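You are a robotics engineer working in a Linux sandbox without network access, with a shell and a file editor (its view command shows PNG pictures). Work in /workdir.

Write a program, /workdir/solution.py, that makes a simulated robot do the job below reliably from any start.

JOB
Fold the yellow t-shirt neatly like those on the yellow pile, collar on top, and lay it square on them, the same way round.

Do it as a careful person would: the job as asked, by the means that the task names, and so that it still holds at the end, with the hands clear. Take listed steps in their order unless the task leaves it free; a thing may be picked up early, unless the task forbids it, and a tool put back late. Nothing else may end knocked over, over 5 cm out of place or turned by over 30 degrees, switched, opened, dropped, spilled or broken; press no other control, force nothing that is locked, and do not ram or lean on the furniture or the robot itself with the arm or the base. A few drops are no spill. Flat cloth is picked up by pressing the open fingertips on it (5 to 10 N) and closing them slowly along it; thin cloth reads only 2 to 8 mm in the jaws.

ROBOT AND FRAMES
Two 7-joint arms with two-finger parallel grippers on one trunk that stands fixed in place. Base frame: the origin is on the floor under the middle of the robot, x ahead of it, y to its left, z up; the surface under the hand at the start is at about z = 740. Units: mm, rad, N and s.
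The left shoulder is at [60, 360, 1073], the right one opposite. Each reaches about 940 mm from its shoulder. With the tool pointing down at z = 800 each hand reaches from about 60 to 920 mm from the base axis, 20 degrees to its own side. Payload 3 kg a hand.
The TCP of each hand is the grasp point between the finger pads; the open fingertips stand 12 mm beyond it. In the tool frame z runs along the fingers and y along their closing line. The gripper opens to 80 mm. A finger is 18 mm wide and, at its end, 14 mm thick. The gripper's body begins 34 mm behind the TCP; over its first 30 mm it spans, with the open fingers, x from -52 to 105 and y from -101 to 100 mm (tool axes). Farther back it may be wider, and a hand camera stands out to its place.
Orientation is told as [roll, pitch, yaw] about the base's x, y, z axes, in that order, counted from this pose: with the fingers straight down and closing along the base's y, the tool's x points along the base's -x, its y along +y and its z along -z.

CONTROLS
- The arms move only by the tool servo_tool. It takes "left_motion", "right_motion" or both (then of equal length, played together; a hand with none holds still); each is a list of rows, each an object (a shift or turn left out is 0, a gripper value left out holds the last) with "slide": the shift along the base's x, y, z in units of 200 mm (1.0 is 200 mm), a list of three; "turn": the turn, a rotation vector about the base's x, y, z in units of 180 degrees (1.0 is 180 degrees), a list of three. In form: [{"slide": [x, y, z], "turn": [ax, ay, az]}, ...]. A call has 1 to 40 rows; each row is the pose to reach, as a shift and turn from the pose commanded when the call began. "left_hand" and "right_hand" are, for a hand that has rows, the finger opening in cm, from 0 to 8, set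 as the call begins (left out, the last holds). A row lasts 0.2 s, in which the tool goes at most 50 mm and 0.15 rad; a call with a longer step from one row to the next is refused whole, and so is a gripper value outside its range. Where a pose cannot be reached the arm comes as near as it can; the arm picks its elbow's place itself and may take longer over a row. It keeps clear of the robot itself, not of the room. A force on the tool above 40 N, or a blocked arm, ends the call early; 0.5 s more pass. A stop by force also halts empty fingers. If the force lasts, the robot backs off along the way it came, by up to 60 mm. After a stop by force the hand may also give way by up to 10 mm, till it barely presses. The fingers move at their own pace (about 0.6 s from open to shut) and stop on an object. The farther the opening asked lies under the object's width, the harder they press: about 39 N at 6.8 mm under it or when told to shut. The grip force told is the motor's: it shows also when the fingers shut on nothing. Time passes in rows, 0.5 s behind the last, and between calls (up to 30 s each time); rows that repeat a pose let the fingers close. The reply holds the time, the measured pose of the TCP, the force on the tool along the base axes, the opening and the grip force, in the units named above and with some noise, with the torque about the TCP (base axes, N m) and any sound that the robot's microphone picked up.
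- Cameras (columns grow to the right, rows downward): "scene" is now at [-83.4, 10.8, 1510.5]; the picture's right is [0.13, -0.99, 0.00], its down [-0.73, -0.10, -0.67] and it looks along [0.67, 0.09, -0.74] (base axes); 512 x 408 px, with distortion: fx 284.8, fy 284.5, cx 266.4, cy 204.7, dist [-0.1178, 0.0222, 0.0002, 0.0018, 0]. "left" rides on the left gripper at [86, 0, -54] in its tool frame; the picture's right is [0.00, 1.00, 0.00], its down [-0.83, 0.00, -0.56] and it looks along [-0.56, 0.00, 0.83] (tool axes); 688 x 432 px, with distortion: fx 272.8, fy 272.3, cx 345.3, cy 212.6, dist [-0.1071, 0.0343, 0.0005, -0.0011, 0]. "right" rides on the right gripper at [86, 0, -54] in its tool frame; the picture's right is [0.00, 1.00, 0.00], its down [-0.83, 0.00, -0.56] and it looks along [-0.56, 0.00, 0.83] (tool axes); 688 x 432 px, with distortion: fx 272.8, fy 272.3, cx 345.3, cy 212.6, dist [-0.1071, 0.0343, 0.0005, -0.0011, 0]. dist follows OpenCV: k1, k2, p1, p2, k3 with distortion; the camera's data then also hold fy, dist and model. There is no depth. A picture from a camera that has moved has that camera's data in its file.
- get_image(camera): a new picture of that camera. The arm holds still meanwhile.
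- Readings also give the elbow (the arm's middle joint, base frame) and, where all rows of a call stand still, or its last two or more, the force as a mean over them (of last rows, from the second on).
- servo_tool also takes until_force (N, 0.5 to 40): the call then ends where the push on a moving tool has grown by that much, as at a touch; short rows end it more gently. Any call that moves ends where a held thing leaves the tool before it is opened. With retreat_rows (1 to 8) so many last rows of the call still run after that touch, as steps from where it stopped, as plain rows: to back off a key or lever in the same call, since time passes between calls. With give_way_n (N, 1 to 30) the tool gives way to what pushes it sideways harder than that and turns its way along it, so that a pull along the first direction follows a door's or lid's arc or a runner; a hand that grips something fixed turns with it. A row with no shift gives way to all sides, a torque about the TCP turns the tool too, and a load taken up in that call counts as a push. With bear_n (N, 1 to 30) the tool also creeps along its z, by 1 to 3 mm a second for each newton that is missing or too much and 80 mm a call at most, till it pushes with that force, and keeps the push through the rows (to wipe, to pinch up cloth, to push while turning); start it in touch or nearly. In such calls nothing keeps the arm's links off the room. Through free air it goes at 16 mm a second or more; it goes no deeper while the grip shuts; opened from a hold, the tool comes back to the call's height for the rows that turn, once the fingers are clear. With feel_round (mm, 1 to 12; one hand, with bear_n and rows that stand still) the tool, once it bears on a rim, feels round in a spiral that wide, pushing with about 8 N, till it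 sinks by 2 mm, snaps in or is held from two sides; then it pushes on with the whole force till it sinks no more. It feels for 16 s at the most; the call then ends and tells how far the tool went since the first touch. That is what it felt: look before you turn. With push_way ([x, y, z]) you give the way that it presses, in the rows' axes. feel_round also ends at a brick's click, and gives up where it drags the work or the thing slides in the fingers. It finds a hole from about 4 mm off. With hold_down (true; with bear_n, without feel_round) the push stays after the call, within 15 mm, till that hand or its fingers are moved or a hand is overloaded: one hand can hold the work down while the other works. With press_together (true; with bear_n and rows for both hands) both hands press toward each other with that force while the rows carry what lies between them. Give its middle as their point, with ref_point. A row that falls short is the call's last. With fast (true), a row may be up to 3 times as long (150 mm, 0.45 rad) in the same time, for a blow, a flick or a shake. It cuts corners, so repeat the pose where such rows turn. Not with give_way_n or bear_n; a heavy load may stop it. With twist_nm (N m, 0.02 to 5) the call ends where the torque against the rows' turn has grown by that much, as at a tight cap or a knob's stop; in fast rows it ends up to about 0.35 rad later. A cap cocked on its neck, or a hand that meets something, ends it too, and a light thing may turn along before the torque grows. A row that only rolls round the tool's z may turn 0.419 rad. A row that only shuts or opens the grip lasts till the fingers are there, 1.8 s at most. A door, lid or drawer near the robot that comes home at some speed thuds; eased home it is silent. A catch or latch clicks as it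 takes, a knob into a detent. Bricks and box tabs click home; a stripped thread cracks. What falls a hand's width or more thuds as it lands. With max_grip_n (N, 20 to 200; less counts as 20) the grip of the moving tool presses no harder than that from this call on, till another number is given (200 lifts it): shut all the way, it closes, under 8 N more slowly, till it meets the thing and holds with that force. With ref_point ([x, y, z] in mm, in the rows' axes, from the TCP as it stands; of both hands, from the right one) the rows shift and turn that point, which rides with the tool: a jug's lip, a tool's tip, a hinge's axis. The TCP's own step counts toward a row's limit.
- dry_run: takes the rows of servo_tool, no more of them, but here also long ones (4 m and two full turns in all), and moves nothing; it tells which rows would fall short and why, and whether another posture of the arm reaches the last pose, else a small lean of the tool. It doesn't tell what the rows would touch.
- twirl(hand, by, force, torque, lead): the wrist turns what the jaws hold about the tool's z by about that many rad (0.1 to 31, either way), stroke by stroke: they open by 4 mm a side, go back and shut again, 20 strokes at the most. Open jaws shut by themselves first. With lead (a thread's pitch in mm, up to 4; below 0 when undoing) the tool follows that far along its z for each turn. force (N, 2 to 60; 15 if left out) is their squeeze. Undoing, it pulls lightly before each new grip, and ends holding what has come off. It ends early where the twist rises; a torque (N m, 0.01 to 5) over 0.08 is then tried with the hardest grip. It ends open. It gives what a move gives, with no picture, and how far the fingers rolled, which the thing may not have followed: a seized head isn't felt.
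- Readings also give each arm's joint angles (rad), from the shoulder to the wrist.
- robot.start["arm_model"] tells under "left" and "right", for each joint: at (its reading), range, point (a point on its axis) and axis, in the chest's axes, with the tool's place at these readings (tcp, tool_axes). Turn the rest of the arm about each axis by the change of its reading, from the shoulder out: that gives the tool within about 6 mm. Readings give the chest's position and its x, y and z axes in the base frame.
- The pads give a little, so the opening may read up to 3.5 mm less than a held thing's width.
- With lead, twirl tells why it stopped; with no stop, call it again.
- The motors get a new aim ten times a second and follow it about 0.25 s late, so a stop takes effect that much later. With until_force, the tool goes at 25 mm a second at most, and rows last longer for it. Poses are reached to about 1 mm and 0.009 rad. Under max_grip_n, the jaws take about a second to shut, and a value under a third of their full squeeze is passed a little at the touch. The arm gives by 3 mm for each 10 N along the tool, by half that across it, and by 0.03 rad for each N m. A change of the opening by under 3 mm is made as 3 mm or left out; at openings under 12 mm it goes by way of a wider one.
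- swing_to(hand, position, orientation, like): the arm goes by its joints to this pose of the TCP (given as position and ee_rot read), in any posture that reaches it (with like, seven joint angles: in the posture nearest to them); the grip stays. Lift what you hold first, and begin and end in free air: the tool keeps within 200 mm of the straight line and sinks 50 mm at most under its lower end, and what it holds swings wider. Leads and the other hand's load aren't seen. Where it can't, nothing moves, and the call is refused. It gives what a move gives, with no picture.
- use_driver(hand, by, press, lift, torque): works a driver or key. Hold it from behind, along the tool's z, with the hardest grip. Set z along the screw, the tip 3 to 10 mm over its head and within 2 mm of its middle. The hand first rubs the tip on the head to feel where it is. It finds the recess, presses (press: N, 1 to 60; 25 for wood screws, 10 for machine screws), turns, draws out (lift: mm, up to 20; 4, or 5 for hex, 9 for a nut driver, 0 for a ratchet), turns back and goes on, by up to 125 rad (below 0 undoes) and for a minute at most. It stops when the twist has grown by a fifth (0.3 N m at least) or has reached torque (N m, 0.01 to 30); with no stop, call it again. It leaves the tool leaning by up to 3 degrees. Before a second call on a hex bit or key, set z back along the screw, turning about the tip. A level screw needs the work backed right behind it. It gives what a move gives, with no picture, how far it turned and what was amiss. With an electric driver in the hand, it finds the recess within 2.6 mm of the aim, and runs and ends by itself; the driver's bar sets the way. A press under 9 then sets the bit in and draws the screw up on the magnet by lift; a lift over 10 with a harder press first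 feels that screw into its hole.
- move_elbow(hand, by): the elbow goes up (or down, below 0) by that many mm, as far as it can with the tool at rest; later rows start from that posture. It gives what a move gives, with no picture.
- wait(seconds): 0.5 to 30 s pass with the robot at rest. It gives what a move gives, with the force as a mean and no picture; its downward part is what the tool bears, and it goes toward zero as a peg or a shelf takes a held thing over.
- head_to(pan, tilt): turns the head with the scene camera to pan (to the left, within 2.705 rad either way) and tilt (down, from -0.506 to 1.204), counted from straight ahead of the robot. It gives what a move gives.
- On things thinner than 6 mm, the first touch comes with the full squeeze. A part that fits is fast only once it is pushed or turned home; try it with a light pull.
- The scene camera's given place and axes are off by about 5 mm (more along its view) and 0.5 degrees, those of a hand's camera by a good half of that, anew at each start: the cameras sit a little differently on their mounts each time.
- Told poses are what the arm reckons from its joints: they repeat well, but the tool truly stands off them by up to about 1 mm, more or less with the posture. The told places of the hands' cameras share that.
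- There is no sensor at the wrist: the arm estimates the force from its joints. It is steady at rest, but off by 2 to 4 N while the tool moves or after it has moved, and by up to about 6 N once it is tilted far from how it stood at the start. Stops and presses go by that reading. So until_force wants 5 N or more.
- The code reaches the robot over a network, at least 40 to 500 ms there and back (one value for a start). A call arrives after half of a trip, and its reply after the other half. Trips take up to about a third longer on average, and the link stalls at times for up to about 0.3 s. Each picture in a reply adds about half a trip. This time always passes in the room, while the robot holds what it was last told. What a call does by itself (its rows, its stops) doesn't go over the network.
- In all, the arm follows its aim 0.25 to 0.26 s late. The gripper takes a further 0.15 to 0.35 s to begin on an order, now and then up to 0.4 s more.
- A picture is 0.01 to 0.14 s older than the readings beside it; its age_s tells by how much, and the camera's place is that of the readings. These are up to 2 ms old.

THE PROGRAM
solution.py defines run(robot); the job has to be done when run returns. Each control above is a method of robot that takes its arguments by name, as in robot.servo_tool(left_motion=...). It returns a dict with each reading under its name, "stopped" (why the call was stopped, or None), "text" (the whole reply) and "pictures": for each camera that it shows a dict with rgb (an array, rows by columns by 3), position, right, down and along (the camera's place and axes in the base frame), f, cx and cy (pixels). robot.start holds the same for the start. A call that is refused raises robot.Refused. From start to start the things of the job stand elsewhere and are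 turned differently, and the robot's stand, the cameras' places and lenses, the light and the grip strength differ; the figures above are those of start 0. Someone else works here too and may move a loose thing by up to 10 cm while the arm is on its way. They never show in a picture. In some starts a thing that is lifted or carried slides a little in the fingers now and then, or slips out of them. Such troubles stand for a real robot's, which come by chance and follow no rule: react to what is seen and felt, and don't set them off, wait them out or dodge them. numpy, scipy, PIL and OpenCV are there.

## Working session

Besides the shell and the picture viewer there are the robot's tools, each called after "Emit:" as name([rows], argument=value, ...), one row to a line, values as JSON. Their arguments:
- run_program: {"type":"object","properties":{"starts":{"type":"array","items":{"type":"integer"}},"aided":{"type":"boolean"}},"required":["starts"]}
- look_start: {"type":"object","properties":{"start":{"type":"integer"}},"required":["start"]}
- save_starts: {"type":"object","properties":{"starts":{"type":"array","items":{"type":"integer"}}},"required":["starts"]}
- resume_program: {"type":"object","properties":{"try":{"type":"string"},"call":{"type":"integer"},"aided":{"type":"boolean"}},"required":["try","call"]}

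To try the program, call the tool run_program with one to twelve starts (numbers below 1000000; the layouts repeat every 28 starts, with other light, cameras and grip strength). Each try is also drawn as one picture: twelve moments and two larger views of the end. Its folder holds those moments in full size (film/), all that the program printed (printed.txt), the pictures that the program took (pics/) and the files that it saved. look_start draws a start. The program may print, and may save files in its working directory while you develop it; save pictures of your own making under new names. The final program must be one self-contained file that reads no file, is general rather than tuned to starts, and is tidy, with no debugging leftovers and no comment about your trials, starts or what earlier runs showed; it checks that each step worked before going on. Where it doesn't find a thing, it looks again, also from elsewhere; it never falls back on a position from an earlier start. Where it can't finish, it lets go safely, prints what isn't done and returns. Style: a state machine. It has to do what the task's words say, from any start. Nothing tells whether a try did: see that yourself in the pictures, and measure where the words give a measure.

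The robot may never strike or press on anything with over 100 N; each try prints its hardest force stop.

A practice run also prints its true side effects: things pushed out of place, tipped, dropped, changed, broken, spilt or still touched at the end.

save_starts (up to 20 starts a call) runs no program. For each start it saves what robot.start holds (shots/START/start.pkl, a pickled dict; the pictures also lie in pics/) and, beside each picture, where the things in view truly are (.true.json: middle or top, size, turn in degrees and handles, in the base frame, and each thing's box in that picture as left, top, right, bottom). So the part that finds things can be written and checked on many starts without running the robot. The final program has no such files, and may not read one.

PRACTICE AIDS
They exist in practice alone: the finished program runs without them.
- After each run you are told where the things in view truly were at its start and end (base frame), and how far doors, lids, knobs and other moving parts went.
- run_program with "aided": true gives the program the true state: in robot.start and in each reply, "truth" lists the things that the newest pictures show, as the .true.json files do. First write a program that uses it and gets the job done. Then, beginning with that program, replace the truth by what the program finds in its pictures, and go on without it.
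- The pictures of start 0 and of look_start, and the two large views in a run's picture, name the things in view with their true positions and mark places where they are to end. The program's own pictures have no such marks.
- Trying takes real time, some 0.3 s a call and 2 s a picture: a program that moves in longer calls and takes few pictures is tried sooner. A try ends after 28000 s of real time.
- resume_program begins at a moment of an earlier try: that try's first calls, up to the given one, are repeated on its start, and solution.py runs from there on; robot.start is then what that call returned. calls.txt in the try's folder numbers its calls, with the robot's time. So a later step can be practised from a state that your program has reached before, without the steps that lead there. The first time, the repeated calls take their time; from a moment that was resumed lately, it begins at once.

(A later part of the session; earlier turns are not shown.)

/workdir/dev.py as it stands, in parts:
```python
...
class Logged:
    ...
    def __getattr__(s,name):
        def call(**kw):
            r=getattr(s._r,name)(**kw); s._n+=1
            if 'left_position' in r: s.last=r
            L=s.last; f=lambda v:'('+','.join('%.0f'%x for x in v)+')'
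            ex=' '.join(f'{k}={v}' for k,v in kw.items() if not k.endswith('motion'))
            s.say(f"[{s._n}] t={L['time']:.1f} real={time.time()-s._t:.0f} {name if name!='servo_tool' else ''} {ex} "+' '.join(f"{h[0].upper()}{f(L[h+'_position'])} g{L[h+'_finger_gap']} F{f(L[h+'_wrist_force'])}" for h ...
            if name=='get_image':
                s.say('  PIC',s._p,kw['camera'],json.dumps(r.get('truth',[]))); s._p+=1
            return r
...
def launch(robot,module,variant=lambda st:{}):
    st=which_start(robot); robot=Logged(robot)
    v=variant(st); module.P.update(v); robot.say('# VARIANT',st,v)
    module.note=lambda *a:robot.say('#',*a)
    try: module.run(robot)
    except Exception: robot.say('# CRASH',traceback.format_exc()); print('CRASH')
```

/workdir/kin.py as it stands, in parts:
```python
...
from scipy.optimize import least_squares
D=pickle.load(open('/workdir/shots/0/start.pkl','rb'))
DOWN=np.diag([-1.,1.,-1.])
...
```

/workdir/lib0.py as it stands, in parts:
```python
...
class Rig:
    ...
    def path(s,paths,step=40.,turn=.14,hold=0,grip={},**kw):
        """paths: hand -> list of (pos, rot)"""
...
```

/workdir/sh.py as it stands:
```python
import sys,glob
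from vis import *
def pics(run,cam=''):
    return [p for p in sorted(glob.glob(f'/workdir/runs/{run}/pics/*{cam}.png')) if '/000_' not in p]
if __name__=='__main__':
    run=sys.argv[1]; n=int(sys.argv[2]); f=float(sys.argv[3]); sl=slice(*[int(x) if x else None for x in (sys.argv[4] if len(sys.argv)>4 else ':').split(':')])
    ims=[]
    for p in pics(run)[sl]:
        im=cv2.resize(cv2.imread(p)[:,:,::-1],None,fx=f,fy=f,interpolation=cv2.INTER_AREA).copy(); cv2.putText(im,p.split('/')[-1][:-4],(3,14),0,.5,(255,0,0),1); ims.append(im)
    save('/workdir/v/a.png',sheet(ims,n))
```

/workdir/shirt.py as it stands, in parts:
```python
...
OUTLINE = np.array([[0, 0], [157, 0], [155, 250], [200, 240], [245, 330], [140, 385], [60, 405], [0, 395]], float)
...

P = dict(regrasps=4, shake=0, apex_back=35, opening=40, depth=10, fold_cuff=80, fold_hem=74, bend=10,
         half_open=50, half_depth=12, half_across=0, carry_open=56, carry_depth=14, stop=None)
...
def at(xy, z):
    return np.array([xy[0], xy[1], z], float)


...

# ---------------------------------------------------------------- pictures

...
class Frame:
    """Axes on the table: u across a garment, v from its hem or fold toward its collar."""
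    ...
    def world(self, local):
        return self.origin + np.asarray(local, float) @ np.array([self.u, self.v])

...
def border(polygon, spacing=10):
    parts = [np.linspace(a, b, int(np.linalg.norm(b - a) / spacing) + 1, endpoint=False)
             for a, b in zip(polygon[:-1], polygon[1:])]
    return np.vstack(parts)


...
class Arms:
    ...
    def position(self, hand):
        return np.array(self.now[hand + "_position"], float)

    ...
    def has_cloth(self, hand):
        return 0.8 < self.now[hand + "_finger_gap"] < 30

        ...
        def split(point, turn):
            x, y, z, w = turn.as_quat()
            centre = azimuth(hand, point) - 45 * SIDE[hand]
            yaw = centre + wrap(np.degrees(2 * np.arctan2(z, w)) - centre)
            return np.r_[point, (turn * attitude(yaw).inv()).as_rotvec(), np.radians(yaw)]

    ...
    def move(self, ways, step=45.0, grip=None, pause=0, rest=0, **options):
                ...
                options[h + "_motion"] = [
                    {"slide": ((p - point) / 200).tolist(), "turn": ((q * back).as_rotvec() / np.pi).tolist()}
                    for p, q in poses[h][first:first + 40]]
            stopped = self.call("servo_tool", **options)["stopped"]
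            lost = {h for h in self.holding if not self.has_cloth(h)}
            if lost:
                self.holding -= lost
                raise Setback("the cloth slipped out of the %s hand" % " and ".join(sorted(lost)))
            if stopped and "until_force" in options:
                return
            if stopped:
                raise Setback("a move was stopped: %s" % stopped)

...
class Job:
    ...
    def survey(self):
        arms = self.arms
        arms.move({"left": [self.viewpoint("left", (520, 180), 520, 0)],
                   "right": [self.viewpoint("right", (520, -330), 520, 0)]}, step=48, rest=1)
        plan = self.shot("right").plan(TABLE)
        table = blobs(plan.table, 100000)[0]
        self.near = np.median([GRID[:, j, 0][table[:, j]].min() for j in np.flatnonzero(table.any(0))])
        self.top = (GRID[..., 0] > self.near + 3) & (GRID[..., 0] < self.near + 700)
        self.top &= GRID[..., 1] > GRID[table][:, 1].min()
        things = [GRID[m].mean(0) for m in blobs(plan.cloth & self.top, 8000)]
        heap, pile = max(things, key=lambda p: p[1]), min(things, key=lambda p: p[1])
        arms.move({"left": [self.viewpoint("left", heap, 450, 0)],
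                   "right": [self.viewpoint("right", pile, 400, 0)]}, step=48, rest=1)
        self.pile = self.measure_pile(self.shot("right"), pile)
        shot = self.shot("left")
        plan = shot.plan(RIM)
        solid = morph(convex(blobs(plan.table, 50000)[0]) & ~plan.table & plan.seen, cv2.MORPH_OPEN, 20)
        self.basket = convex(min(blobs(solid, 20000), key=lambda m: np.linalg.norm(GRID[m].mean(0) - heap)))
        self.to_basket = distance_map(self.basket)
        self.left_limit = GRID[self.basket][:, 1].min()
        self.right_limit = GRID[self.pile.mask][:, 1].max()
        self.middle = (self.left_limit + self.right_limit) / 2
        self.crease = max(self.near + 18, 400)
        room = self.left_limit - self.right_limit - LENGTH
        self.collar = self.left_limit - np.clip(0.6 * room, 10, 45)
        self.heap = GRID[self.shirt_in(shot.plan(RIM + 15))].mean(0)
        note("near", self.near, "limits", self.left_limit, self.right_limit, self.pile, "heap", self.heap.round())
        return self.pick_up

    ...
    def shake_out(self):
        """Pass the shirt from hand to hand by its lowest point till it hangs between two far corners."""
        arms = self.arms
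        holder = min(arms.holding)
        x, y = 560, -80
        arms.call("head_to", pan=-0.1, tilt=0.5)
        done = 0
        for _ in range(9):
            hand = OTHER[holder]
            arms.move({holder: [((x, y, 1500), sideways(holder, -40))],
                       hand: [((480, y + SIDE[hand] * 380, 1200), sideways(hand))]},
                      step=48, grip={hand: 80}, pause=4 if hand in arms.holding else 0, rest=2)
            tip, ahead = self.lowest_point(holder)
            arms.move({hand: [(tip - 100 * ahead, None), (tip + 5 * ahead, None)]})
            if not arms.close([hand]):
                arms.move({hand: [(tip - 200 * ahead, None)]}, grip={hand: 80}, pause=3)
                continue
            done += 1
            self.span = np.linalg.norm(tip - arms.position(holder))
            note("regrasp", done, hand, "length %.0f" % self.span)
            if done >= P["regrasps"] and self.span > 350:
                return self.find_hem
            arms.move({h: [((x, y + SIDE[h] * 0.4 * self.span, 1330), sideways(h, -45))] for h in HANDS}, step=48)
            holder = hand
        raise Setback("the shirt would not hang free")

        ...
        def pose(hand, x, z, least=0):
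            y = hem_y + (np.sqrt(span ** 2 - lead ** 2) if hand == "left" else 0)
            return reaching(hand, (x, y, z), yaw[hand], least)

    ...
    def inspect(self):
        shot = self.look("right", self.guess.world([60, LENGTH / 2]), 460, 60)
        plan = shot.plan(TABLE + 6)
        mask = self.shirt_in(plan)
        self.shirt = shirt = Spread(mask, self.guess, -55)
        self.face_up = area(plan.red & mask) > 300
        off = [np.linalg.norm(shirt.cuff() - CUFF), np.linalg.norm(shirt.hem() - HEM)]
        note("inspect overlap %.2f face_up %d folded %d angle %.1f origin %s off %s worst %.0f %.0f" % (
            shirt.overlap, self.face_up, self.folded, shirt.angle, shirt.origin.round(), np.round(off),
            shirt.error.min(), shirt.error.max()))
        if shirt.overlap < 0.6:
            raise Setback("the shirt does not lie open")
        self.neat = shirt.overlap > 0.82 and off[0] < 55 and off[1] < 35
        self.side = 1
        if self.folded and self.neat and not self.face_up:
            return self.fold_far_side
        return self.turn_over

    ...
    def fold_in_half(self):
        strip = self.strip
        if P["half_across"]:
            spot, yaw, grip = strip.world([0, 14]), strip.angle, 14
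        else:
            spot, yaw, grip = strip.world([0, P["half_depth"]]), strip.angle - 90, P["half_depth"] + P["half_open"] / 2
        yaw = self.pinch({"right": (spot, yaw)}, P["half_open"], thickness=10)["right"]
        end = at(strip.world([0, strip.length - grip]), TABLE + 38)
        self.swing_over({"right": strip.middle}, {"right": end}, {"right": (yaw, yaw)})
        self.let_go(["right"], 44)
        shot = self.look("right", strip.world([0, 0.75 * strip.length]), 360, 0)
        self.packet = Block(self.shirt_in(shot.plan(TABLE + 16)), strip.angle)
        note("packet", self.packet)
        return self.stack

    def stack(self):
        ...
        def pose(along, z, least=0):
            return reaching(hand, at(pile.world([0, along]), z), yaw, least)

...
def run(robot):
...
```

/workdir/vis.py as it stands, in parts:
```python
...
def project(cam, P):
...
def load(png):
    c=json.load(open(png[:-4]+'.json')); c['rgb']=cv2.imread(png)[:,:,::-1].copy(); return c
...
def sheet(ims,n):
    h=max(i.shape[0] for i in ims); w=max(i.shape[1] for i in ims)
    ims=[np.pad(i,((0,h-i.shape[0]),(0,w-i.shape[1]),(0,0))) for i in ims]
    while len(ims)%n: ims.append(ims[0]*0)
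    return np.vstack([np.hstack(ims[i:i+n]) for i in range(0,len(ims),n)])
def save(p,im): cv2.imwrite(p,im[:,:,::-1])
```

Emit:
run_program(starts=[0,3,6,7,13,14,16,19,21,22,25,26])

```text
start 0: the program ran to its end; ended at 5 s after 5 calls; force stops 0; side effects: none; picture: runs/007_start0/film.png
truly, at the start (base frame, mm): yellow t-shirt middle [713.0, 156.0, 778.0], its own corners (two of the hem, then the upper outer ends) [[699.0, 122.0, 746.0], [691.0, 181.0, 746.0], [659.0, 232.0, 746.0], [766.0, 128.0, 746.0]], the middle of its top edge [710.0, 201.0, 792.0], 19% lying open; felt basket middle [704.0, 164.0, 770.0], turned -72.0 degrees
truly, at the end (base frame, mm): yellow t-shirt middle [713.0, 156.0, 778.0], its own corners (two of the hem, then the upper outer ends) [[699.0, 122.0, 746.0], [691.0, 181.0, 746.0], [659.0, 232.0, 746.0], [766.0, 128.0, 746.0]], the middle of its top edge [710.0, 201.0, 792.0], 19% lying open; folded yellow t-shirt middle [747.0, -584.0, 771.0], turned -63.0 degrees; folded yellow t-shirt middle [750.0, -595.0, 750.0], turned -66.0 degrees; felt basket middle [704.0, 164.0, 770.0], turned -72.0 degrees

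start 3: the program ran to its end; ended at 6 s after 5 calls; force stops 0; side effects: none; picture: runs/007_start3/film.png
truly, at the start (base frame, mm): yellow t-shirt middle [664.0, 99.0, 778.0], its own corners (two of the hem, then the upper outer ends) [[645.0, 67.0, 746.0], [646.0, 126.0, 746.0], [622.0, 182.0, 746.0], [711.0, 62.0, 746.0]], the middle of its top edge [667.0, 143.0, 792.0], 19% lying open; felt basket middle [656.0, 108.0, 770.0], turned -81.0 degrees
truly, at the end (base frame, mm): yellow t-shirt middle [664.0, 99.0, 778.0], its own corners (two of the hem, then the upper outer ends) [[645.0, 67.0, 746.0], [646.0, 126.0, 746.0], [622.0, 182.0, 746.0], [711.0, 62.0, 746.0]], the middle of its top edge [667.0, 143.0, 792.0], 19% lying open; folded yellow t-shirt middle [764.0, -592.0, 771.0], turned -114.0 degrees; folded yellow t-shirt middle [758.0, -594.0, 750.0], turned -116.0 degrees; felt basket middle [656.0, 108.0, 770.0], turned -81.0 degrees

start 6: the program ran to its end; ended at 6 s after 5 calls; force stops 0; side effects: none; picture: runs/007_start6/film.png
truly, at the start (base frame, mm): yellow t-shirt middle [657.0, 184.0, 778.0], its own corners (two of the hem, then the upper outer ends) [[630.0, 159.0, 746.0], [647.0, 216.0, 746.0], [639.0, 275.0, 746.0], [693.0, 136.0, 746.0]], the middle of its top edge [672.0, 226.0, 792.0], 18% lying open; felt basket middle [652.0, 195.0, 770.0], turned -97.0 degrees
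truly, at the end (base frame, mm): yellow t-shirt middle [657.0, 184.0, 778.0], its own corners (two of the hem, then the upper outer ends) [[630.0, 159.0, 746.0], [647.0, 216.0, 746.0], [639.0, 275.0, 746.0], [693.0, 136.0, 746.0]], the middle of its top edge [672.0, 226.0, 792.0], 18% lying open; folded yellow t-shirt middle [636.0, -466.0, 771.0], turned -77.0 degrees; folded yellow t-shirt middle [638.0, -468.0, 750.0], turned -79.0 degrees; felt basket middle [652.0, 195.0, 770.0], turned -97.0 degrees

start 7: the program ran to its end; ended at 6 s after 5 calls; force stops 0; side effects: none; picture: runs/007_start7/film.png
truly, at the start (base frame, mm): yellow t-shirt middle [571.0, 102.0, 778.0], its own corners (two of the hem, then the upper outer ends) [[546.0, 74.0, 746.0], [558.0, 133.0, 746.0], [544.0, 191.0, 746.0], [611.0, 58.0, 746.0]], the middle of its top edge [582.0, 145.0, 792.0], 19% lying open; felt basket middle [564.0, 113.0, 770.0], turned -91.0 degrees
truly, at the end (base frame, mm): yellow t-shirt middle [571.0, 102.0, 778.0], its own corners (two of the hem, then the upper outer ends) [[546.0, 74.0, 746.0], [558.0, 133.0, 746.0], [544.0, 191.0, 746.0], [611.0, 58.0, 746.0]], the middle of its top edge [582.0, 145.0, 792.0], 19% lying open; folded yellow t-shirt middle [438.0, -561.0, 771.0], turned -74.0 degrees; folded yellow t-shirt middle [440.0, -563.0, 750.0], turned -77.0 degrees; felt basket middle [564.0, 113.0, 770.0], turned -91.0 degrees

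start 13: the program ran to its end; ended at 7 s after 5 calls; force stops 0; side effects: none; picture: runs/007_start13/film.png
truly, at the start (base frame, mm): yellow t-shirt middle [499.0, 96.0, 778.0], its own corners (two of the hem, then the upper outer ends) [[464.0, 83.0, 746.0], [502.0, 129.0, 746.0], [517.0, 187.0, 746.0], [514.0, 38.0, 746.0]], the middle of its top edge [529.0, 129.0, 792.0], 18% lying open; felt basket middle [498.0, 108.0, 770.0], turned -119.0 degrees
truly, at the end (base frame, mm): yellow t-shirt middle [499.0, 96.0, 778.0], its own corners (two of the hem, then the upper outer ends) [[464.0, 83.0, 746.0], [502.0, 129.0, 746.0], [517.0, 187.0, 746.0], [514.0, 38.0, 746.0]], the middle of its top edge [529.0, 129.0, 792.0], 18% lying open; folded yellow t-shirt middle [485.0, -672.0, 771.0], turned -101.0 degrees; folded yellow t-shirt middle [481.0, -683.0, 750.0], turned -104.0 degrees; felt basket middle [498.0, 108.0, 770.0], turned -119.0 degrees

start 14: the program ran to its end; ended at 7 s after 5 calls; force stops 0; side effects: none; picture: runs/007_start14/film.png
truly, at the start (base frame, mm): yellow t-shirt middle [689.0, 100.0, 778.0], its own corners (two of the hem, then the upper outer ends) [[659.0, 78.0, 746.0], [683.0, 132.0, 746.0], [683.0, 193.0, 746.0], [719.0, 48.0, 746.0]], the middle of its top edge [709.0, 139.0, 792.0], 19% lying open; felt basket middle [685.0, 111.0, 770.0], turned -104.0 degrees
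truly, at the end (base frame, mm): yellow t-shirt middle [689.0, 100.0, 778.0], its own corners (two of the hem, then the upper outer ends) [[659.0, 78.0, 746.0], [683.0, 132.0, 746.0], [683.0, 193.0, 746.0], [719.0, 48.0, 746.0]], the middle of its top edge [709.0, 139.0, 792.0], 19% lying open; folded yellow t-shirt middle [772.0, -655.0, 771.0], turned -117.0 degrees; folded yellow t-shirt middle [766.0, -657.0, 750.0], turned -119.0 degrees; felt basket middle [685.0, 111.0, 770.0], turned -104.0 degrees

start 16: the program ran to its end; ended at 6 s after 5 calls; force stops 0; side effects: none; picture: runs/007_start16/film.png
truly, at the start (base frame, mm): yellow t-shirt middle [704.0, 103.0, 778.0], its own corners (two of the hem, then the upper outer ends) [[685.0, 71.0, 746.0], [685.0, 130.0, 746.0], [661.0, 186.0, 746.0], [752.0, 67.0, 746.0]], the middle of its top edge [707.0, 147.0, 792.0], 18% lying open; felt basket middle [696.0, 112.0, 770.0], turned -81.0 degrees
truly, at the end (base frame, mm): yellow t-shirt middle [704.0, 103.0, 778.0], its own corners (two of the hem, then the upper outer ends) [[685.0, 71.0, 746.0], [685.0, 130.0, 746.0], [661.0, 186.0, 746.0], [752.0, 67.0, 746.0]], the middle of its top edge [707.0, 147.0, 792.0], 18% lying open; folded yellow t-shirt middle [723.0, -667.0, 771.0], turned -70.0 degrees; folded yellow t-shirt middle [726.0, -673.0, 750.0], turned -73.0 degrees; felt basket middle [696.0, 112.0, 770.0], turned -81.0 degrees

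start 19: the program ran to its end; ended at 6 s after 5 calls; force stops 0; side effects: none; picture: runs/007_start19/film.png
truly, at the start (base frame, mm): yellow t-shirt middle [700.0, 103.0, 778.0], its own corners (two of the hem, then the upper outer ends) [[680.0, 72.0, 746.0], [683.0, 132.0, 746.0], [661.0, 188.0, 746.0], [747.0, 66.0, 746.0]], the middle of its top edge [705.0, 147.0, 792.0], 18% lying open; felt basket middle [693.0, 113.0, 770.0], turned -83.0 degrees
truly, at the end (base frame, mm): yellow t-shirt middle [700.0, 103.0, 778.0], its own corners (two of the hem, then the upper outer ends) [[680.0, 72.0, 746.0], [683.0, 132.0, 746.0], [661.0, 188.0, 746.0], [747.0, 66.0, 746.0]], the middle of its top edge [705.0, 147.0, 792.0], 18% lying open; folded yellow t-shirt middle [726.0, -575.0, 771.0], turned -73.0 degrees; folded yellow t-shirt middle [728.0, -578.0, 750.0], turned -76.0 degrees; felt basket middle [693.0, 113.0, 770.0], turned -83.0 degrees

start 21: the program ran to its end; ended at 8 s after 5 calls; force stops 0; side effects: none; picture: runs/007_start21/film.png
truly, at the start (base frame, mm): yellow t-shirt middle [643.0, 171.0, 778.0], its own corners (two of the hem, then the upper outer ends) [[627.0, 138.0, 746.0], [623.0, 198.0, 746.0], [595.0, 251.0, 746.0], [694.0, 139.0, 746.0]], the middle of its top edge [643.0, 216.0, 792.0], 19% lying open; felt basket middle [635.0, 180.0, 770.0], turned -76.0 degrees
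truly, at the end (base frame, mm): yellow t-shirt middle [643.0, 171.0, 778.0], its own corners (two of the hem, then the upper outer ends) [[627.0, 138.0, 746.0], [623.0, 198.0, 746.0], [595.0, 251.0, 746.0], [694.0, 139.0, 746.0]], the middle of its top edge [643.0, 216.0, 792.0], 19% lying open; folded yellow t-shirt middle [766.0, -636.0, 771.0], turned -99.0 degrees; folded yellow t-shirt middle [763.0, -650.0, 750.0], turned -102.0 degrees; felt basket middle [635.0, 180.0, 770.0], turned -76.0 degrees

start 22: the program ran to its end; ended at 7 s after 5 calls; force stops 0; side effects: none; picture: runs/007_start22/film.png
truly, at the start (base frame, mm): yellow t-shirt middle [513.0, 163.0, 778.0], its own corners (two of the hem, then the upper outer ends) [[488.0, 136.0, 746.0], [502.0, 194.0, 746.0], [490.0, 253.0, 746.0], [552.0, 117.0, 746.0]], the middle of its top edge [526.0, 205.0, 792.0], 18% lying open; felt basket middle [508.0, 174.0, 770.0], turned -93.0 degrees
truly, at the end (base frame, mm): yellow t-shirt middle [513.0, 163.0, 778.0], its own corners (two of the hem, then the upper outer ends) [[488.0, 136.0, 746.0], [502.0, 194.0, 746.0], [490.0, 253.0, 746.0], [552.0, 117.0, 746.0]], the middle of its top edge [526.0, 205.0, 792.0], 18% lying open; folded yellow t-shirt middle [429.0, -556.0, 771.0], turned -91.0 degrees; folded yellow t-shirt middle [428.0, -566.0, 750.0], turned -94.0 degrees; felt basket middle [508.0, 174.0, 770.0], turned -93.0 degrees

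start 25: the program ran to its end; ended at 7 s after 5 calls; force stops 0; side effects: none; picture: runs/007_start25/film.png
truly, at the start (base frame, mm): yellow t-shirt middle [609.0, 146.0, 778.0], its own corners (two of the hem, then the upper outer ends) [[587.0, 116.0, 746.0], [594.0, 175.0, 746.0], [576.0, 233.0, 746.0], [653.0, 105.0, 746.0]], the middle of its top edge [617.0, 189.0, 792.0], 19% lying open; felt basket middle [602.0, 156.0, 770.0], turned -87.0 degrees
truly, at the end (base frame, mm): yellow t-shirt middle [609.0, 146.0, 778.0], its own corners (two of the hem, then the upper outer ends) [[587.0, 116.0, 746.0], [594.0, 175.0, 746.0], [576.0, 233.0, 746.0], [653.0, 105.0, 746.0]], the middle of its top edge [617.0, 189.0, 792.0], 19% lying open; folded yellow t-shirt middle [634.0, -652.0, 771.0], turned -72.0 degrees; folded yellow t-shirt middle [636.0, -656.0, 750.0], turned -75.0 degrees; felt basket middle [602.0, 156.0, 770.0], turned -87.0 degrees

start 26: the program ran to its end; ended at 7 s after 5 calls; force stops 0; side effects: none; picture: runs/007_start26/film.png
truly, at the start (base frame, mm): yellow t-shirt middle [687.0, 131.0, 778.0], its own corners (two of the hem, then the upper outer ends) [[678.0, 95.0, 746.0], [662.0, 152.0, 746.0], [623.0, 199.0, 746.0], [743.0, 110.0, 746.0]], the middle of its top edge [678.0, 174.0, 792.0], 19% lying open; felt basket middle [677.0, 138.0, 770.0], turned -65.0 degrees
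truly, at the end (base frame, mm): yellow t-shirt middle [687.0, 131.0, 778.0], its own corners (two of the hem, then the upper outer ends) [[678.0, 95.0, 746.0], [662.0, 152.0, 746.0], [623.0, 199.0, 746.0], [743.0, 110.0, 746.0]], the middle of its top edge [678.0, 174.0, 792.0], 19% lying open; folded yellow t-shirt middle [571.0, -613.0, 771.0], turned -95.0 degrees; folded yellow t-shirt middle [569.0, -626.0, 750.0], turned -97.0 degrees; felt basket middle [677.0, 138.0, 770.0], turned -65.0 degrees
```

```bash
cd /workdir && for s in 0 3 6 7 13 14 16 19 21 22 25 26; do echo -n "$s "; grep -A8 -h '^# near\|CRASH' runs/007_start$s/log.txt; done; cut -c1-200 runs/007_start14/log.txt
```

```text
0 # near 414.0 limits 40.0 -476.0 Block(741,-591 a26.8 174x213 out1 fill0.94) heap [709. 161.]
3 # near 358.0 limits -4.0 -484.0 Block(754,-594 a-24.1 182x217 out1 fill0.94) heap [654. 102.]
6 # near 316.0 limits 90.0 -364.0 Block(634,-469 a14.0 174x212 out1 fill0.94) heap [653. 190.]
7 # near 282.0 limits 18.0 -450.0 Block(431,-559 a16.0 178x215 out2 fill0.94) heap [566. 110.]
13 # near 280.0 limits -22.0 -576.0 Block(482,-672 a-11.4 179x213 out1 fill0.94) heap [495. 104.]
14 # near 358.0 limits -4.0 -546.0 Block(761,-656 a-26.7 181x217 out1 fill0.93) heap [679. 105.]
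16 # near 464.0 limits 6.0 -554.0 Block(719,-667 a20.4 179x219 out1 fill0.94) heap [698. 113.]
19 # near 362.0 limits 8.0 -470.0 Block(720,-578 a17.3 176x214 out1 fill0.94) heap [696. 111.]
21 # near 360.0 limits 64.0 -544.0 Block(755,-637 a-8.9 178x215 out1 fill0.94) heap [633. 178.]
22 # near 280.0 limits 74.0 -466.0 Block(424,-555 a-0.3 176x214 out1 fill0.95) heap [509. 171.]
25 # near 362.0 limits 56.0 -546.0 Block(628,-655 a18.3 178x213 out1 fill0.94) heap [603. 154.]
26 # near 414.0 limits 10.0 -524.0 Block(567,-614 a-4.5 179x214 out2 fill0.95) heap [675. 140.]
# VARIANT 14 {'stop': 'pick_up'}
# STATE survey
[1] t=2.3 real=2   L(500,180,1192) g80.0 F(1,-1,-2) R(501,-330,1192) g80.0 F(-2,-2,2)
[2] t=2.3 real=4 get_image camera=right L(500,180,1192) g80.0 F(1,-1,-2) R(501,-330,1192) g80.0 F(-2,-2,2)
  PIC 0 right []
[3] t=6.0 real=6   L(703,143,1121) g80.0 F(2,-2,-3) R(716,-650,1071) g80.0 F(0,-1,1)
[4] t=6.0 real=8 get_image camera=right L(703,143,1121) g80.0 F(2,-2,-3) R(716,-650,1071) g80.0 F(0,-1,1)
  PIC 1 right []
[5] t=6.0 real=10 get_image camera=left L(703,143,1121) g80.0 F(2,-2,-3) R(716,-650,1071) g80.0 F(0,-1,1)
  PIC 2 left []
# near 358.0 limits -4.0 -546.0 Block(761,-656 a-26.7 181x217 out1 fill0.93) heap [679. 105.]
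```

```bash
cd /workdir && cat > t1.py <<'EOF'
from vis import *
from sh import pics
from lib0 import balance
ims=[]
for st,c,a in ((6,(636,-466),13),(22,(429,-556),-1),(26,(571,-613),-5)):
    cam=load(pics(f'007_start{st}')[1]); print(cam['position'])
    a=np.radians(a); v=np.array([np.cos(a),np.sin(a)]); u=np.array([v[1],-v[0]])
    V,U=np.meshgrid(np.arange(140,-140,-.5),np.arange(-120,120,.5),indexing='ij')
    Pw=np.array(c)+V[...,None]*v+U[...,None]*u
    uv=project(cam,np.dstack([Pw,np.full(V.shape,773.)])).astype(np.float32)
    im=cv2.remap(cam['rgb'],uv[...,0],uv[...,1],cv2.INTER_CUBIC)
    for i in range(-120,121,20):
        for j in range(-100,101,20): cv2.drawMarker(im,(240+2*j,280-2*i),(255,255,255),0,4 if (i%100 or j%100) else 10)
    ims.append(im)
save('v/a.png',sheet(ims,3))
EOF
python3 t1.py
```

```text
[574.3, -475.7, 1140.0]
[359.7, -568.2, 1141.1]
[505.8, -632.7, 1141.5]
```

View /workdir/v/a.png

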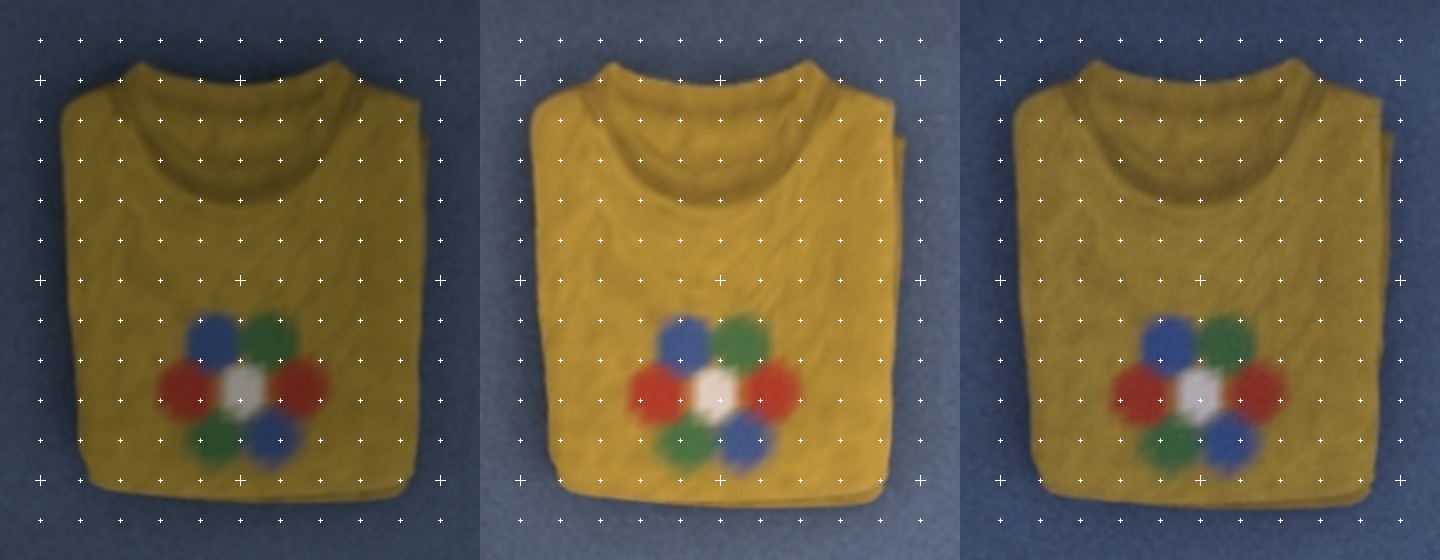

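```bash
cd /workdir && cat > mock.py <<'EOF'
import sys,pickle,inspect,numpy as np,cv2
from scipy.spatial.transform import Rotation as Rot
import shirt as S, kin, dev
LAY={16:(464,(696,112,-81),(723,-667,20)),0:(414,(704,164,-72),(747,-584,27)),14:(358,(685,111,-104),(772,-655,-27)),
 13:(260,(498,108,-119),(485,-672,-11)),6:(316,(652,195,-97),(636,-466,13)),7:(260,(564,113,-91),(438,-561,16))}
class Mock:
    Refused=RuntimeError
    def __init__(s,st,face_up):
        s.start=pickle.load(open('shots/0/start.pkl','rb')); s.near,s.b,s.p=LAY[st]; s.face=face_up
        s.arm={h:kin.Arm(h) for h in S.HANDS}; s.q={h:s.arm[h].at.copy() for h in S.HANDS}
        s.pose={h:(np.array(s.start[h+'_position']),Rot.identity()) for h in S.HANDS}; s.gap={h:80 for h in S.HANDS}; s.t=0; s.ht=(0,.8); s.nt=0
        for p in s.start['pictures'].values(): p['rgb']=p['rgb']*0+128
    def reply(s,**k):
        r=dict(time=s.t,stopped=None,text='',**k)
        for h in S.HANDS: r.update({h+'_position':s.pose[h][0].tolist(),h+'_ee_rot':s.pose[h][1].as_euler('xyz').tolist(),h+'_finger_gap':s.gap[h],h+'_wrist_force':[0,0,0]})
        return r
    def head_to(s,pan,tilt): s.ht=(pan,tilt); s.t+=1; return s.reply()
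    def servo_tool(s,**k):
        for h in S.HANDS:
            rows=k.get(h+'_motion')
            if not rows: continue
            assert 1<=len(rows)<=40
            if 'until_force' in k: rows=rows[:2]
            p0,q0=s.pose[h]; pp,qq=p0,q0; worst=0; f=3 if k.get('fast') else 1
            for r in rows:
                p=p0+200*np.array(r['slide']); q=Rot.from_rotvec(np.pi*np.array(r['turn']))*q0
                assert np.linalg.norm(p-pp)<=50*f and (q*qq.inv()).magnitude()<=.15*f,(np.linalg.norm(p-pp),(q*qq.inv()).magnitude())
                s.q[h],e=s.arm[h].ik(p,q.as_matrix()@kin.DOWN,s.q[h]); pp,qq=p,q
                if e>worst: worst,wp=e,(p.round(),q.as_euler('xyz',degrees=True).round(),s.q[h].round(2))
            if worst>4: print('   UNREACH',s.where(),h,'%.0f'%worst,*wp)
            s.pose[h]=(pp,qq)
            if h+'_hand' in k: s.gap[h]=k[h+'_hand']*10 or 3
            n=len(rows)
        d=np.linalg.norm(s.pose['left'][0]-s.pose['right'][0])
        if d<240: print('   close',s.where(),'%.0f'%d)
        s.t+=.2*n+.7; return s.reply()
    def where(s): return '/'.join(f.function for f in inspect.stack()[::-1] if f.filename.endswith('shirt.py') and f.function not in('run','call','move'))
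    def get_image(s,camera):
        c=dict(s.start['pictures'][camera]); job=[f.frame.f_locals['self'] for f in inspect.stack() if f.function=='shot'][0]
        if camera=='scene':
            R=Rot.from_euler('yz',s.ht[::-1]); c.update(along=R.apply([1,0,0]),right=R.apply([0,-1,0]),down=R.apply([0,0,-1]))
        else:
            p,q=s.pose[camera]; M=q.as_matrix()@kin.DOWN
            c.update(position=p+M@[86,0,-54],right=M@[0,1,0],down=M@[-.829,0,-.559],along=M@[-.559,0,.829])
        c['dist']=[0]*5; im=np.full_like(c['rgb'],128)
        def poly(P,z,col):
            P=np.array(P,float); P=np.c_[P,np.full(len(P),z)] if P.shape[1]==2 else P
            P=S.border(np.vstack([P,P[:1]]),10); u,v=S.project(c,P); ok=u>-999
            if ok.sum()>2: cv2.fillPoly(im,[np.c_[u,v][ok].round().astype(np.int32)],col)
        rect=lambda w,a,b:np.array([[-w,a],[w,a],[w,b],[-w,b]])
        Y=(200,160,40); RED=(200,30,30)
        for y in range(-900,500,100): poly([[s.near,y],[s.near+720,y],[s.near+720,y+101],[s.near,y+101]],740,(60,90,140))
        B=S.Frame(s.b[:2],s.b[2]+90); poly(B.world(rect(95,-130,130)),800,(70,55,50))
        F=S.Frame(s.p[:2],s.p[2])
        for z in (745,778): poly(F.world(rect(88,-108,108)),z,Y)
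        poly(F.world(rect(40,-70,-45)),778,RED)
        w=s.where(); full=np.vstack([S.OUTLINE,S.OUTLINE[::-1]*[-1,1]])
        if 'survey' in w or 'pick_up' in w: poly(B.world(rect(60,-90,90)),815,Y)
        elif 'lowest' in w:
            t=s.pose[min(job.arms.holding)][0]
            for d in ([30,0,0],[0,30,0]): poly([t-d,t+d,t+d-[0,0,440],t-d-[0,0,440]],0,Y)
        elif 'find_hem' in w:
            if len(job.arms.holding)==2: s.ends=[s.pose[h][0][:2] for h in S.HANDS]
            l,r=s.ends; poly([l,r,r*.6+l*.4+[210,0]],745,Y)
        elif 'spread' in w and camera!='scene':
            F=S.Frame((max(s.near+10,345),max(job.middle,job.left_limit-250)),0); poly(F.world(full*[.9,1]),745,Y)
            if s.face: poly(F.world(rect(40,230,260)),745,RED)
        elif 'inspect' in w:
            o=full.copy(); o[:,0]=np.maximum(o[:,0],-85); poly(job.guess.world(o),745,Y)
            if job.face_up: poly(job.guess.world(rect(40,230,260)),745,RED)
        elif 'fold_far' in w: poly(job.shirt.world(rect(85,0,405)),750,Y)
        elif 'fold_in' in w: poly(job.strip.world(rect(85,190,405)),755,Y)
        c['rgb']=im; cv2.imwrite('v/m.png',im[...,::-1]); return s.reply(pictures={camera:c})
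if __name__=='__main__':
    S.note=lambda *a:print('#',*a) if '-v' in sys.argv or a[0]=='pinch' and float(a[3].split()[1])>25 or a[0]=='SETBACK' else None
    for st in [int(a) for a in sys.argv[1:] if a.isdigit()]:
        print('=====',st); m=Mock(st,st%2==0); S.run(m); print('time',m.t)
EOF
sed -i 's/fold_cuff=80, fold_hem=74/fold_cuff=86, fold_hem=73/; s/end = at(strip.world(\[0, strip.length - grip\])/end = at(strip.world([0, strip.length - 15 - grip])/' shirt.py
python3 mock.py 0 -v
```

```text
===== 0
# STATE survey
# near 412.0 limits 40.0 -460.0 Block(747,-584 a27.0 177x218 out-0 fill0.99) heap [704. 164.]
# STATE pick_up
# STATE shake_out
   UNREACH shake_out left 4 [ 560.  -80. 1500.] [  0. -40. -75.] [ 0.37  0.55  0.64  0.41 -0.02  1.62 -0.48]
# regrasp 1 right length 422
   UNREACH shake_out left 112 [ 560.   89. 1330.] [ -0. -45. -75.] [ 0.18  0.9   2.32  0.12 -1.56  2.19 -0.68]
   UNREACH shake_out left 257 [ 480.  300. 1200.] [  0. -75. -75.] [-0.3   1.07  2.84  0.12 -1.56  2.57 -0.89]
   UNREACH shake_out/lowest_point left 293 [ 498.  153. 1125.] [ -0. -75. -75.] [ 0.06  1.07  2.47  0.12 -1.56  2.38 -0.89]
   UNREACH shake_out left 265 [ 509.  117. 1119.] [ -0. -75. -75.] [ 0.06  1.32  2.44  0.12 -1.22  2.25 -0.89]
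   UNREACH shake_out/close/stay left 192 [ 571.  -90. 1077.] [ -0. -75. -75.] [ 0.4   1.49  2.7   0.12 -1.56  1.66 -1.14]
# regrasp 2 left length 422
   UNREACH shake_out left 190 [ 570.  -64. 1113.] [ -0. -71. -75.] [ 0.37  1.38  2.59  0.12 -1.56  1.76 -1.01]
   UNREACH shake_out left 112 [ 560.   89. 1330.] [ -0. -45. -75.] [ 0.18  0.9   2.32  0.12 -1.56  2.19 -0.68]
# regrasp 3 right length 422
# regrasp 4 left length 422
# STATE find_hem
# hem hand right apex at -0.17
# corner [ 646. -156.] spot [ 621. -180.]
# pinch left [ 621. -180.  752.] cost 0 yaw -139 pitch 0
   close find_hem/pinch 237
   close find_hem/pinch/stay 237
   close find_hem/pinch/close/stay 237
# STATE spread
   close spread 225
# span 225 -> 244
   close spread 236
   close spread 236
   close spread/let_go 236
# spread overlap 0.88 area 124468 face_up 1
# STATE turn_over
# cuff [-228.  333.] hem [-152.    6.]
# pinch left [750.  -9. 752.] cost 94 yaw -139 pitch 30
# pinch right [445. -82. 752.] cost 0 yaw 1 pitch 0
# span 308 -> 326
# STATE inspect
# inspect overlap 0.97 face_up 1 folded 0 angle 90.2 origin [ 517. -410.] off [5. 6.] worst -5 35
# STATE turn_over
# cuff [240. 329.] hem [153.   3.]
# pinch left [740. -85. 752.] cost 21 yaw -90 pitch -18
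# pinch right [ 659. -390.  752.] cost 0 yaw 90 pitch 0
# span 309 -> 328
# STATE inspect
# inspect overlap 0.97 face_up 0 folded 1 angle 90.2 origin [ 517. -410.] off [5. 6.] worst -5 35
# STATE fold_far_side
# near fold at hem -76 at collar -89
# cuff [240. 329.] hem [153.   3.]
# pinch left [740. -85. 752.] cost 21 yaw -90 pitch -18
# pinch right [ 659. -390.  752.] cost 0 yaw 90 pitch 0
# strip Block(517,-207 a90.3 172x405 out1 fill1.00)
# STATE fold_in_half
# pinch right [ 517. -397.  752.] cost 0 yaw 0 pitch 0
# packet Block(516,-112 a90.0 170x214 out1 fill1.00)
# STATE stack
# pile Block(747,-584 a27.1 177x218 out-0 fill0.99)
# pinch right [ 516. -205.  752.] cost 0 yaw 0 pitch 0
# result Block(744,-584 a27.0 171x210 out-1 fill0.98)
time 192.89999999999995/workdir/kin.py:33: RuntimeWarning: divide by zero encountered in scalar divide
  dq*=min(1,.3/np.abs(dq).max())
```

```bash
cd /workdir && sed -i 's/x, y = 560, -80/x, y = 550, -60/; s/((x, y, 1500), sideways(holder, -40))/((x, y, 1490), sideways(holder, -50))/' shirt.py && python3 mock.py 16 14 13 6 7 0 2>&1 | grep -v 'close '
```

```text
===== 16
# pinch left [ 674. -216.  752.] cost 72 yaw -187 pitch 27
   UNREACH spread left 42 [ 899. -128. 1190.] [  65.  -33. -106.] [ 0.46  1.11  0.17  0.53 -0.24  0.31 -0.87]
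   UNREACH spread left 22 [ 889. -128. 1160.] [  65.  -33. -106.] [ 0.53  1.18 -0.    0.53  0.    0.22 -0.95]
# pinch left [798. -47. 752.] cost 179 yaw -219 pitch 24
   UNREACH turn_over left 21 [ 882. -122. 1215.] [  70.    9. -124.] [ 0.53  1.08 -0.    0.59  0.    0.24 -1.74]
   UNREACH turn_over left 11 [ 872. -122. 1192.] [  70.    9. -124.] [ 0.54  1.1  -0.    0.59  0.    0.23 -1.73]
# pinch left [ 792. -121.  752.] cost 379 yaw -40 pitch -18
   UNREACH turn_over/take_side/pinch left 51 [ 792. -121.  759.] [  0. -18. -40.] [ 0.66  1.38 -0.2   0.63  0.31  0.75 -0.23]
   UNREACH turn_over/take_side/pinch/stay left 51 [ 792. -121.  759.] [  0. -18. -40.] [ 0.66  1.38 -0.2   0.63  0.31  0.75 -0.23]
   UNREACH turn_over/take_side/pinch/close/stay left 51 [ 792. -121.  759.] [  0. -18. -40.] [ 0.66  1.38 -0.2   0.63  0.31  0.75 -0.23]
   UNREACH turn_over left 5 [ 779. -121.  796.] [  1. -19. -40.] [ 0.59  1.42 -0.    0.56  0.04  0.84 -0.13]
   UNREACH turn_over left 22 [ 882. -121. 1219.] [  69.   18. -127.] [ 0.53  1.08 -0.    0.58  0.    0.25 -1.91]
   UNREACH turn_over left 12 [ 872. -121. 1197.] [  69.   18. -127.] [ 0.54  1.1  -0.    0.58  0.    0.24 -1.91]
# pinch left [ 792. -121.  752.] cost 379 yaw -40 pitch -18
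   UNREACH fold_far_side/take_side/pinch left 59 [ 792. -121.  759.] [ -0. -18. -40.] [ 0.56  1.41  0.05  0.56  0.    0.78 -0.14]
   UNREACH fold_far_side/take_side/pinch/stay left 59 [ 792. -121.  759.] [ -0. -18. -40.] [ 0.56  1.41  0.05  0.56  0.    0.78 -0.14]
   UNREACH fold_far_side/take_side/pinch/close/stay left 59 [ 792. -121.  759.] [ -0. -18. -40.] [ 0.56  1.41  0.05  0.56  0.    0.78 -0.14]
time 199.3
===== 14
# pinch left [692. -59. 752.] cost 70 yaw -119 pitch 12
time 190.69999999999993
===== 13
# pinch left [ 579. -248.  752.] cost 34 yaw -159 pitch 18
# pinch left [ 710. -153.  752.] cost 34 yaw -70 pitch -18
   UNREACH turn_over/take_side/pinch left 120 [ 710. -153.  759.] [ -0. -18. -70.] [ 2.83 -1.32 -2.06  1.62 -1.35  0.62 -0.01]
   UNREACH turn_over/take_side/pinch/stay left 120 [ 710. -153.  759.] [ -0. -18. -70.] [ 2.83 -1.32 -2.06  1.62 -1.35  0.61 -0.01]
   UNREACH turn_over/take_side/pinch/close/stay left 120 [ 710. -153.  759.] [ -0. -18. -70.] [ 2.83 -1.32 -2.06  1.62 -1.35  0.61 -0.01]
   UNREACH turn_over left 105 [ 697. -153.  796.] [  1. -14. -70.] [ 2.83 -1.32 -1.99  1.62 -1.39  0.73  0.03]
   UNREACH turn_over/tighten left 51 [ 640. -159. 1250.] [  24.   -9. -112.] [ 2.83 -0.77 -1.64  1.46 -0.97  1.03 -0.75]
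   UNREACH turn_over left 84 [ 800. -153. 1219.] [  63.  -13. -118.] [ 2.83 -0.9  -1.86  1.42 -1.62  0.45 -0.45]
   UNREACH turn_over left 82 [ 793. -153. 1204.] [  58.  -13. -117.] [ 2.83 -0.9  -1.86  1.43 -1.51  0.48 -0.54]
   UNREACH turn_over/let_go left 75 [ 282. -153.  768.] [   0.   -0. -110.] [ 2.83 -1.3  -1.88  2.29 -1.61  0.97  0.04]
   UNREACH inspect/look left 30 [ 298. -117.  903.] [   0.   -0. -104.] [ 2.83 -1.2  -1.62  2.2  -1.31  1.27  0.1 ]
# pinch left [ 710. -153.  752.] cost 34 yaw -70 pitch -18
   UNREACH turn_over/take_side/pinch left 149 [ 710. -153.  759.] [ -0. -18. -70.] [ 2.79 -1.2  -2.05  1.7  -1.14  0.7  -0.11]
   UNREACH turn_over/take_side/pinch/stay left 149 [ 710. -153.  759.] [ -0. -18. -70.] [ 2.79 -1.2  -2.05  1.7  -1.14  0.7  -0.11]
   UNREACH turn_over/take_side/pinch/close/stay left 149 [ 710. -153.  759.] [ -0. -18. -70.] [ 2.79 -1.2  -2.05  1.7  -1.14  0.7  -0.11]
   UNREACH turn_over left 129 [ 697. -153.  796.] [  1. -14. -70.] [ 2.79 -1.2  -2.02  1.71 -1.28  0.69  0.01]
   UNREACH turn_over/tighten left 58 [ 640. -159. 1250.] [  24.   -9. -112.] [ 2.79 -0.66 -1.71  1.52 -0.84  0.94 -0.79]
   UNREACH turn_over left 90 [ 800. -153. 1219.] [  63.  -13. -118.] [ 2.79 -0.92 -1.82  1.44 -1.66  0.46 -0.44]
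   UNREACH turn_over left 94 [ 282. -153.  768.] [   0.    0. -110.] [ 2.79 -1.16 -1.9   2.35 -1.54  0.85  0.02]
   UNREACH turn_over/swing_over left 103 [ 508. -153.  766.] [ -0.  -0. -70.] [ 2.79 -1.16 -1.99  2.   -1.38  0.81  0.31]
   UNREACH turn_over/let_go left 103 [ 508. -153.  766.] [ -0.  -0. -70.] [ 2.79 -1.16 -1.99  2.   -1.38  0.81  0.31]
   UNREACH inspect/look left 29 [ 500. -117.  901.] [ -0.  -0. -69.] [ 2.79 -1.38 -1.63  1.87 -1.42  1.37  0.31]
# pinch left [ 710. -153.  752.] cost 34 yaw -70 pitch -18
   UNREACH fold_far_side/take_side/pinch left 144 [ 710. -153.  759.] [  0. -18. -70.] [ 2.79 -1.25 -2.02  1.69 -1.2   0.72 -0.09]
   UNREACH fold_far_side/take_side/pinch/stay left 144 [ 710. -153.  759.] [  0. -18. -70.] [ 2.79 -1.25 -2.02  1.69 -1.2   0.72 -0.09]
   UNREACH fold_far_side/take_side/pinch/close/stay left 144 [ 710. -153.  759.] [  0. -18. -70.] [ 2.79 -1.25 -2.02  1.69 -1.2   0.72 -0.09]
   UNREACH fold_far_side/swing_over left 137 [ 707. -153.  775.] [  4. -16. -71.] [ 2.79 -1.25 -1.99  1.69 -1.34  0.78 -0.  ]
   UNREACH fold_far_side/let_go left 88 [ 467. -153.  770.] [  -0.   -0. -110.] [ 2.79 -1.25 -1.94  2.04 -1.47  0.9  -0.3 ]
   UNREACH fold_far_side/look left 35 [ 464. -126.  898.] [  -0.   -0. -106.] [ 2.79 -1.25 -1.69  1.97 -1.33  1.23 -0.28]
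time 214.7999999999999
===== 6
# pinch left [671.  65. 752.] cost 94 yaw -140 pitch 30
time 188.89999999999992
===== 7
# pinch left [669. -15. 752.] cost 48 yaw -180 pitch -18
   UNREACH turn_over/take_side/pinch left 97 [710. -99. 759.] [  0.  -9. -90.] [ 2.86 -1.23 -2.13  1.6  -1.15  0.71 -0.47]
   UNREACH turn_over/take_side/pinch/stay left 97 [710. -99. 759.] [  0.  -9. -90.] [ 2.86 -1.23 -2.13  1.6  -1.15  0.71 -0.47]
   UNREACH turn_over/take_side/pinch/close/stay left 97 [710. -99. 759.] [  0.  -9. -90.] [ 2.86 -1.23 -2.13  1.6  -1.15  0.71 -0.47]
   UNREACH turn_over left 83 [ 640. -109. 1249.] [ 14. -11. -91.] [ 2.86 -0.96 -1.42  1.21 -1.19  1.46 -0.39]
   UNREACH turn_over/tighten left 77 [ 640. -105. 1250.] [ 14. -11. -91.] [ 2.86 -0.96 -1.42  1.21 -1.19  1.46 -0.4 ]
   UNREACH turn_over left 89 [ 760.  -99. 1227.] [ 36. -20. -97.] [ 2.86 -1.18 -1.41  1.17 -1.63  1.14 -0.43]
   UNREACH turn_over left 71 [ 754.  -99. 1153.] [ 31. -18. -95.] [ 2.86 -1.   -1.79  1.28 -1.28  0.93 -0.42]
   UNREACH turn_over/swing_over left 5 [508. -99. 766.] [  0.   0. -90.] [ 2.86 -1.7  -1.69  1.75 -1.73  1.46 -0.09]
   UNREACH turn_over/let_go left 5 [508. -99. 766.] [  0.   0. -90.] [ 2.86 -1.7  -1.69  1.75 -1.73  1.46 -0.09]
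   UNREACH fold_far_side/take_side/pinch left 106 [710. -99. 759.] [  0.  -9. -90.] [ 2.85 -1.19 -2.15  1.64 -1.11  0.67 -0.48]
   UNREACH fold_far_side/take_side/pinch/stay left 106 [710. -99. 759.] [  0.  -9. -90.] [ 2.85 -1.19 -2.15  1.64 -1.11  0.67 -0.48]
   UNREACH fold_far_side/take_side/pinch/close/stay left 106 [710. -99. 759.] [  0.  -9. -90.] [ 2.85 -1.19 -2.15  1.64 -1.11  0.67 -0.48]
   UNREACH fold_far_side/swing_over left 101 [707. -99. 775.] [  2.  -6. -90.] [ 2.85 -1.19 -2.12  1.64 -1.19  0.74 -0.43]
time 211.79999999999984
===== 0
# pinch left [750.  -9. 752.] cost 94 yaw -139 pitch 30
time 192.89999999999995
```

```bash
cd /workdir && sed -i 's/self.crease = max(self.near + 18, 400)/self.crease = np.clip(self.near + 18, 400, 440)/' shirt.py && cat > solution.py <<'EOF'
import sys
sys.path.insert(0,'/workdir')
import shirt,dev
ORDER=[1,6,8,10,12,15,17,18,24,27,20,0]
def run(robot):
    dev.launch(robot,shirt,lambda st:dict(limit=270,shake=ORDER.index(st)%2,half_across=int(ORDER.index(st)%3==0)))
EOF
cp shirt.py v/shirt_008.py
```

```text
(no output)
```

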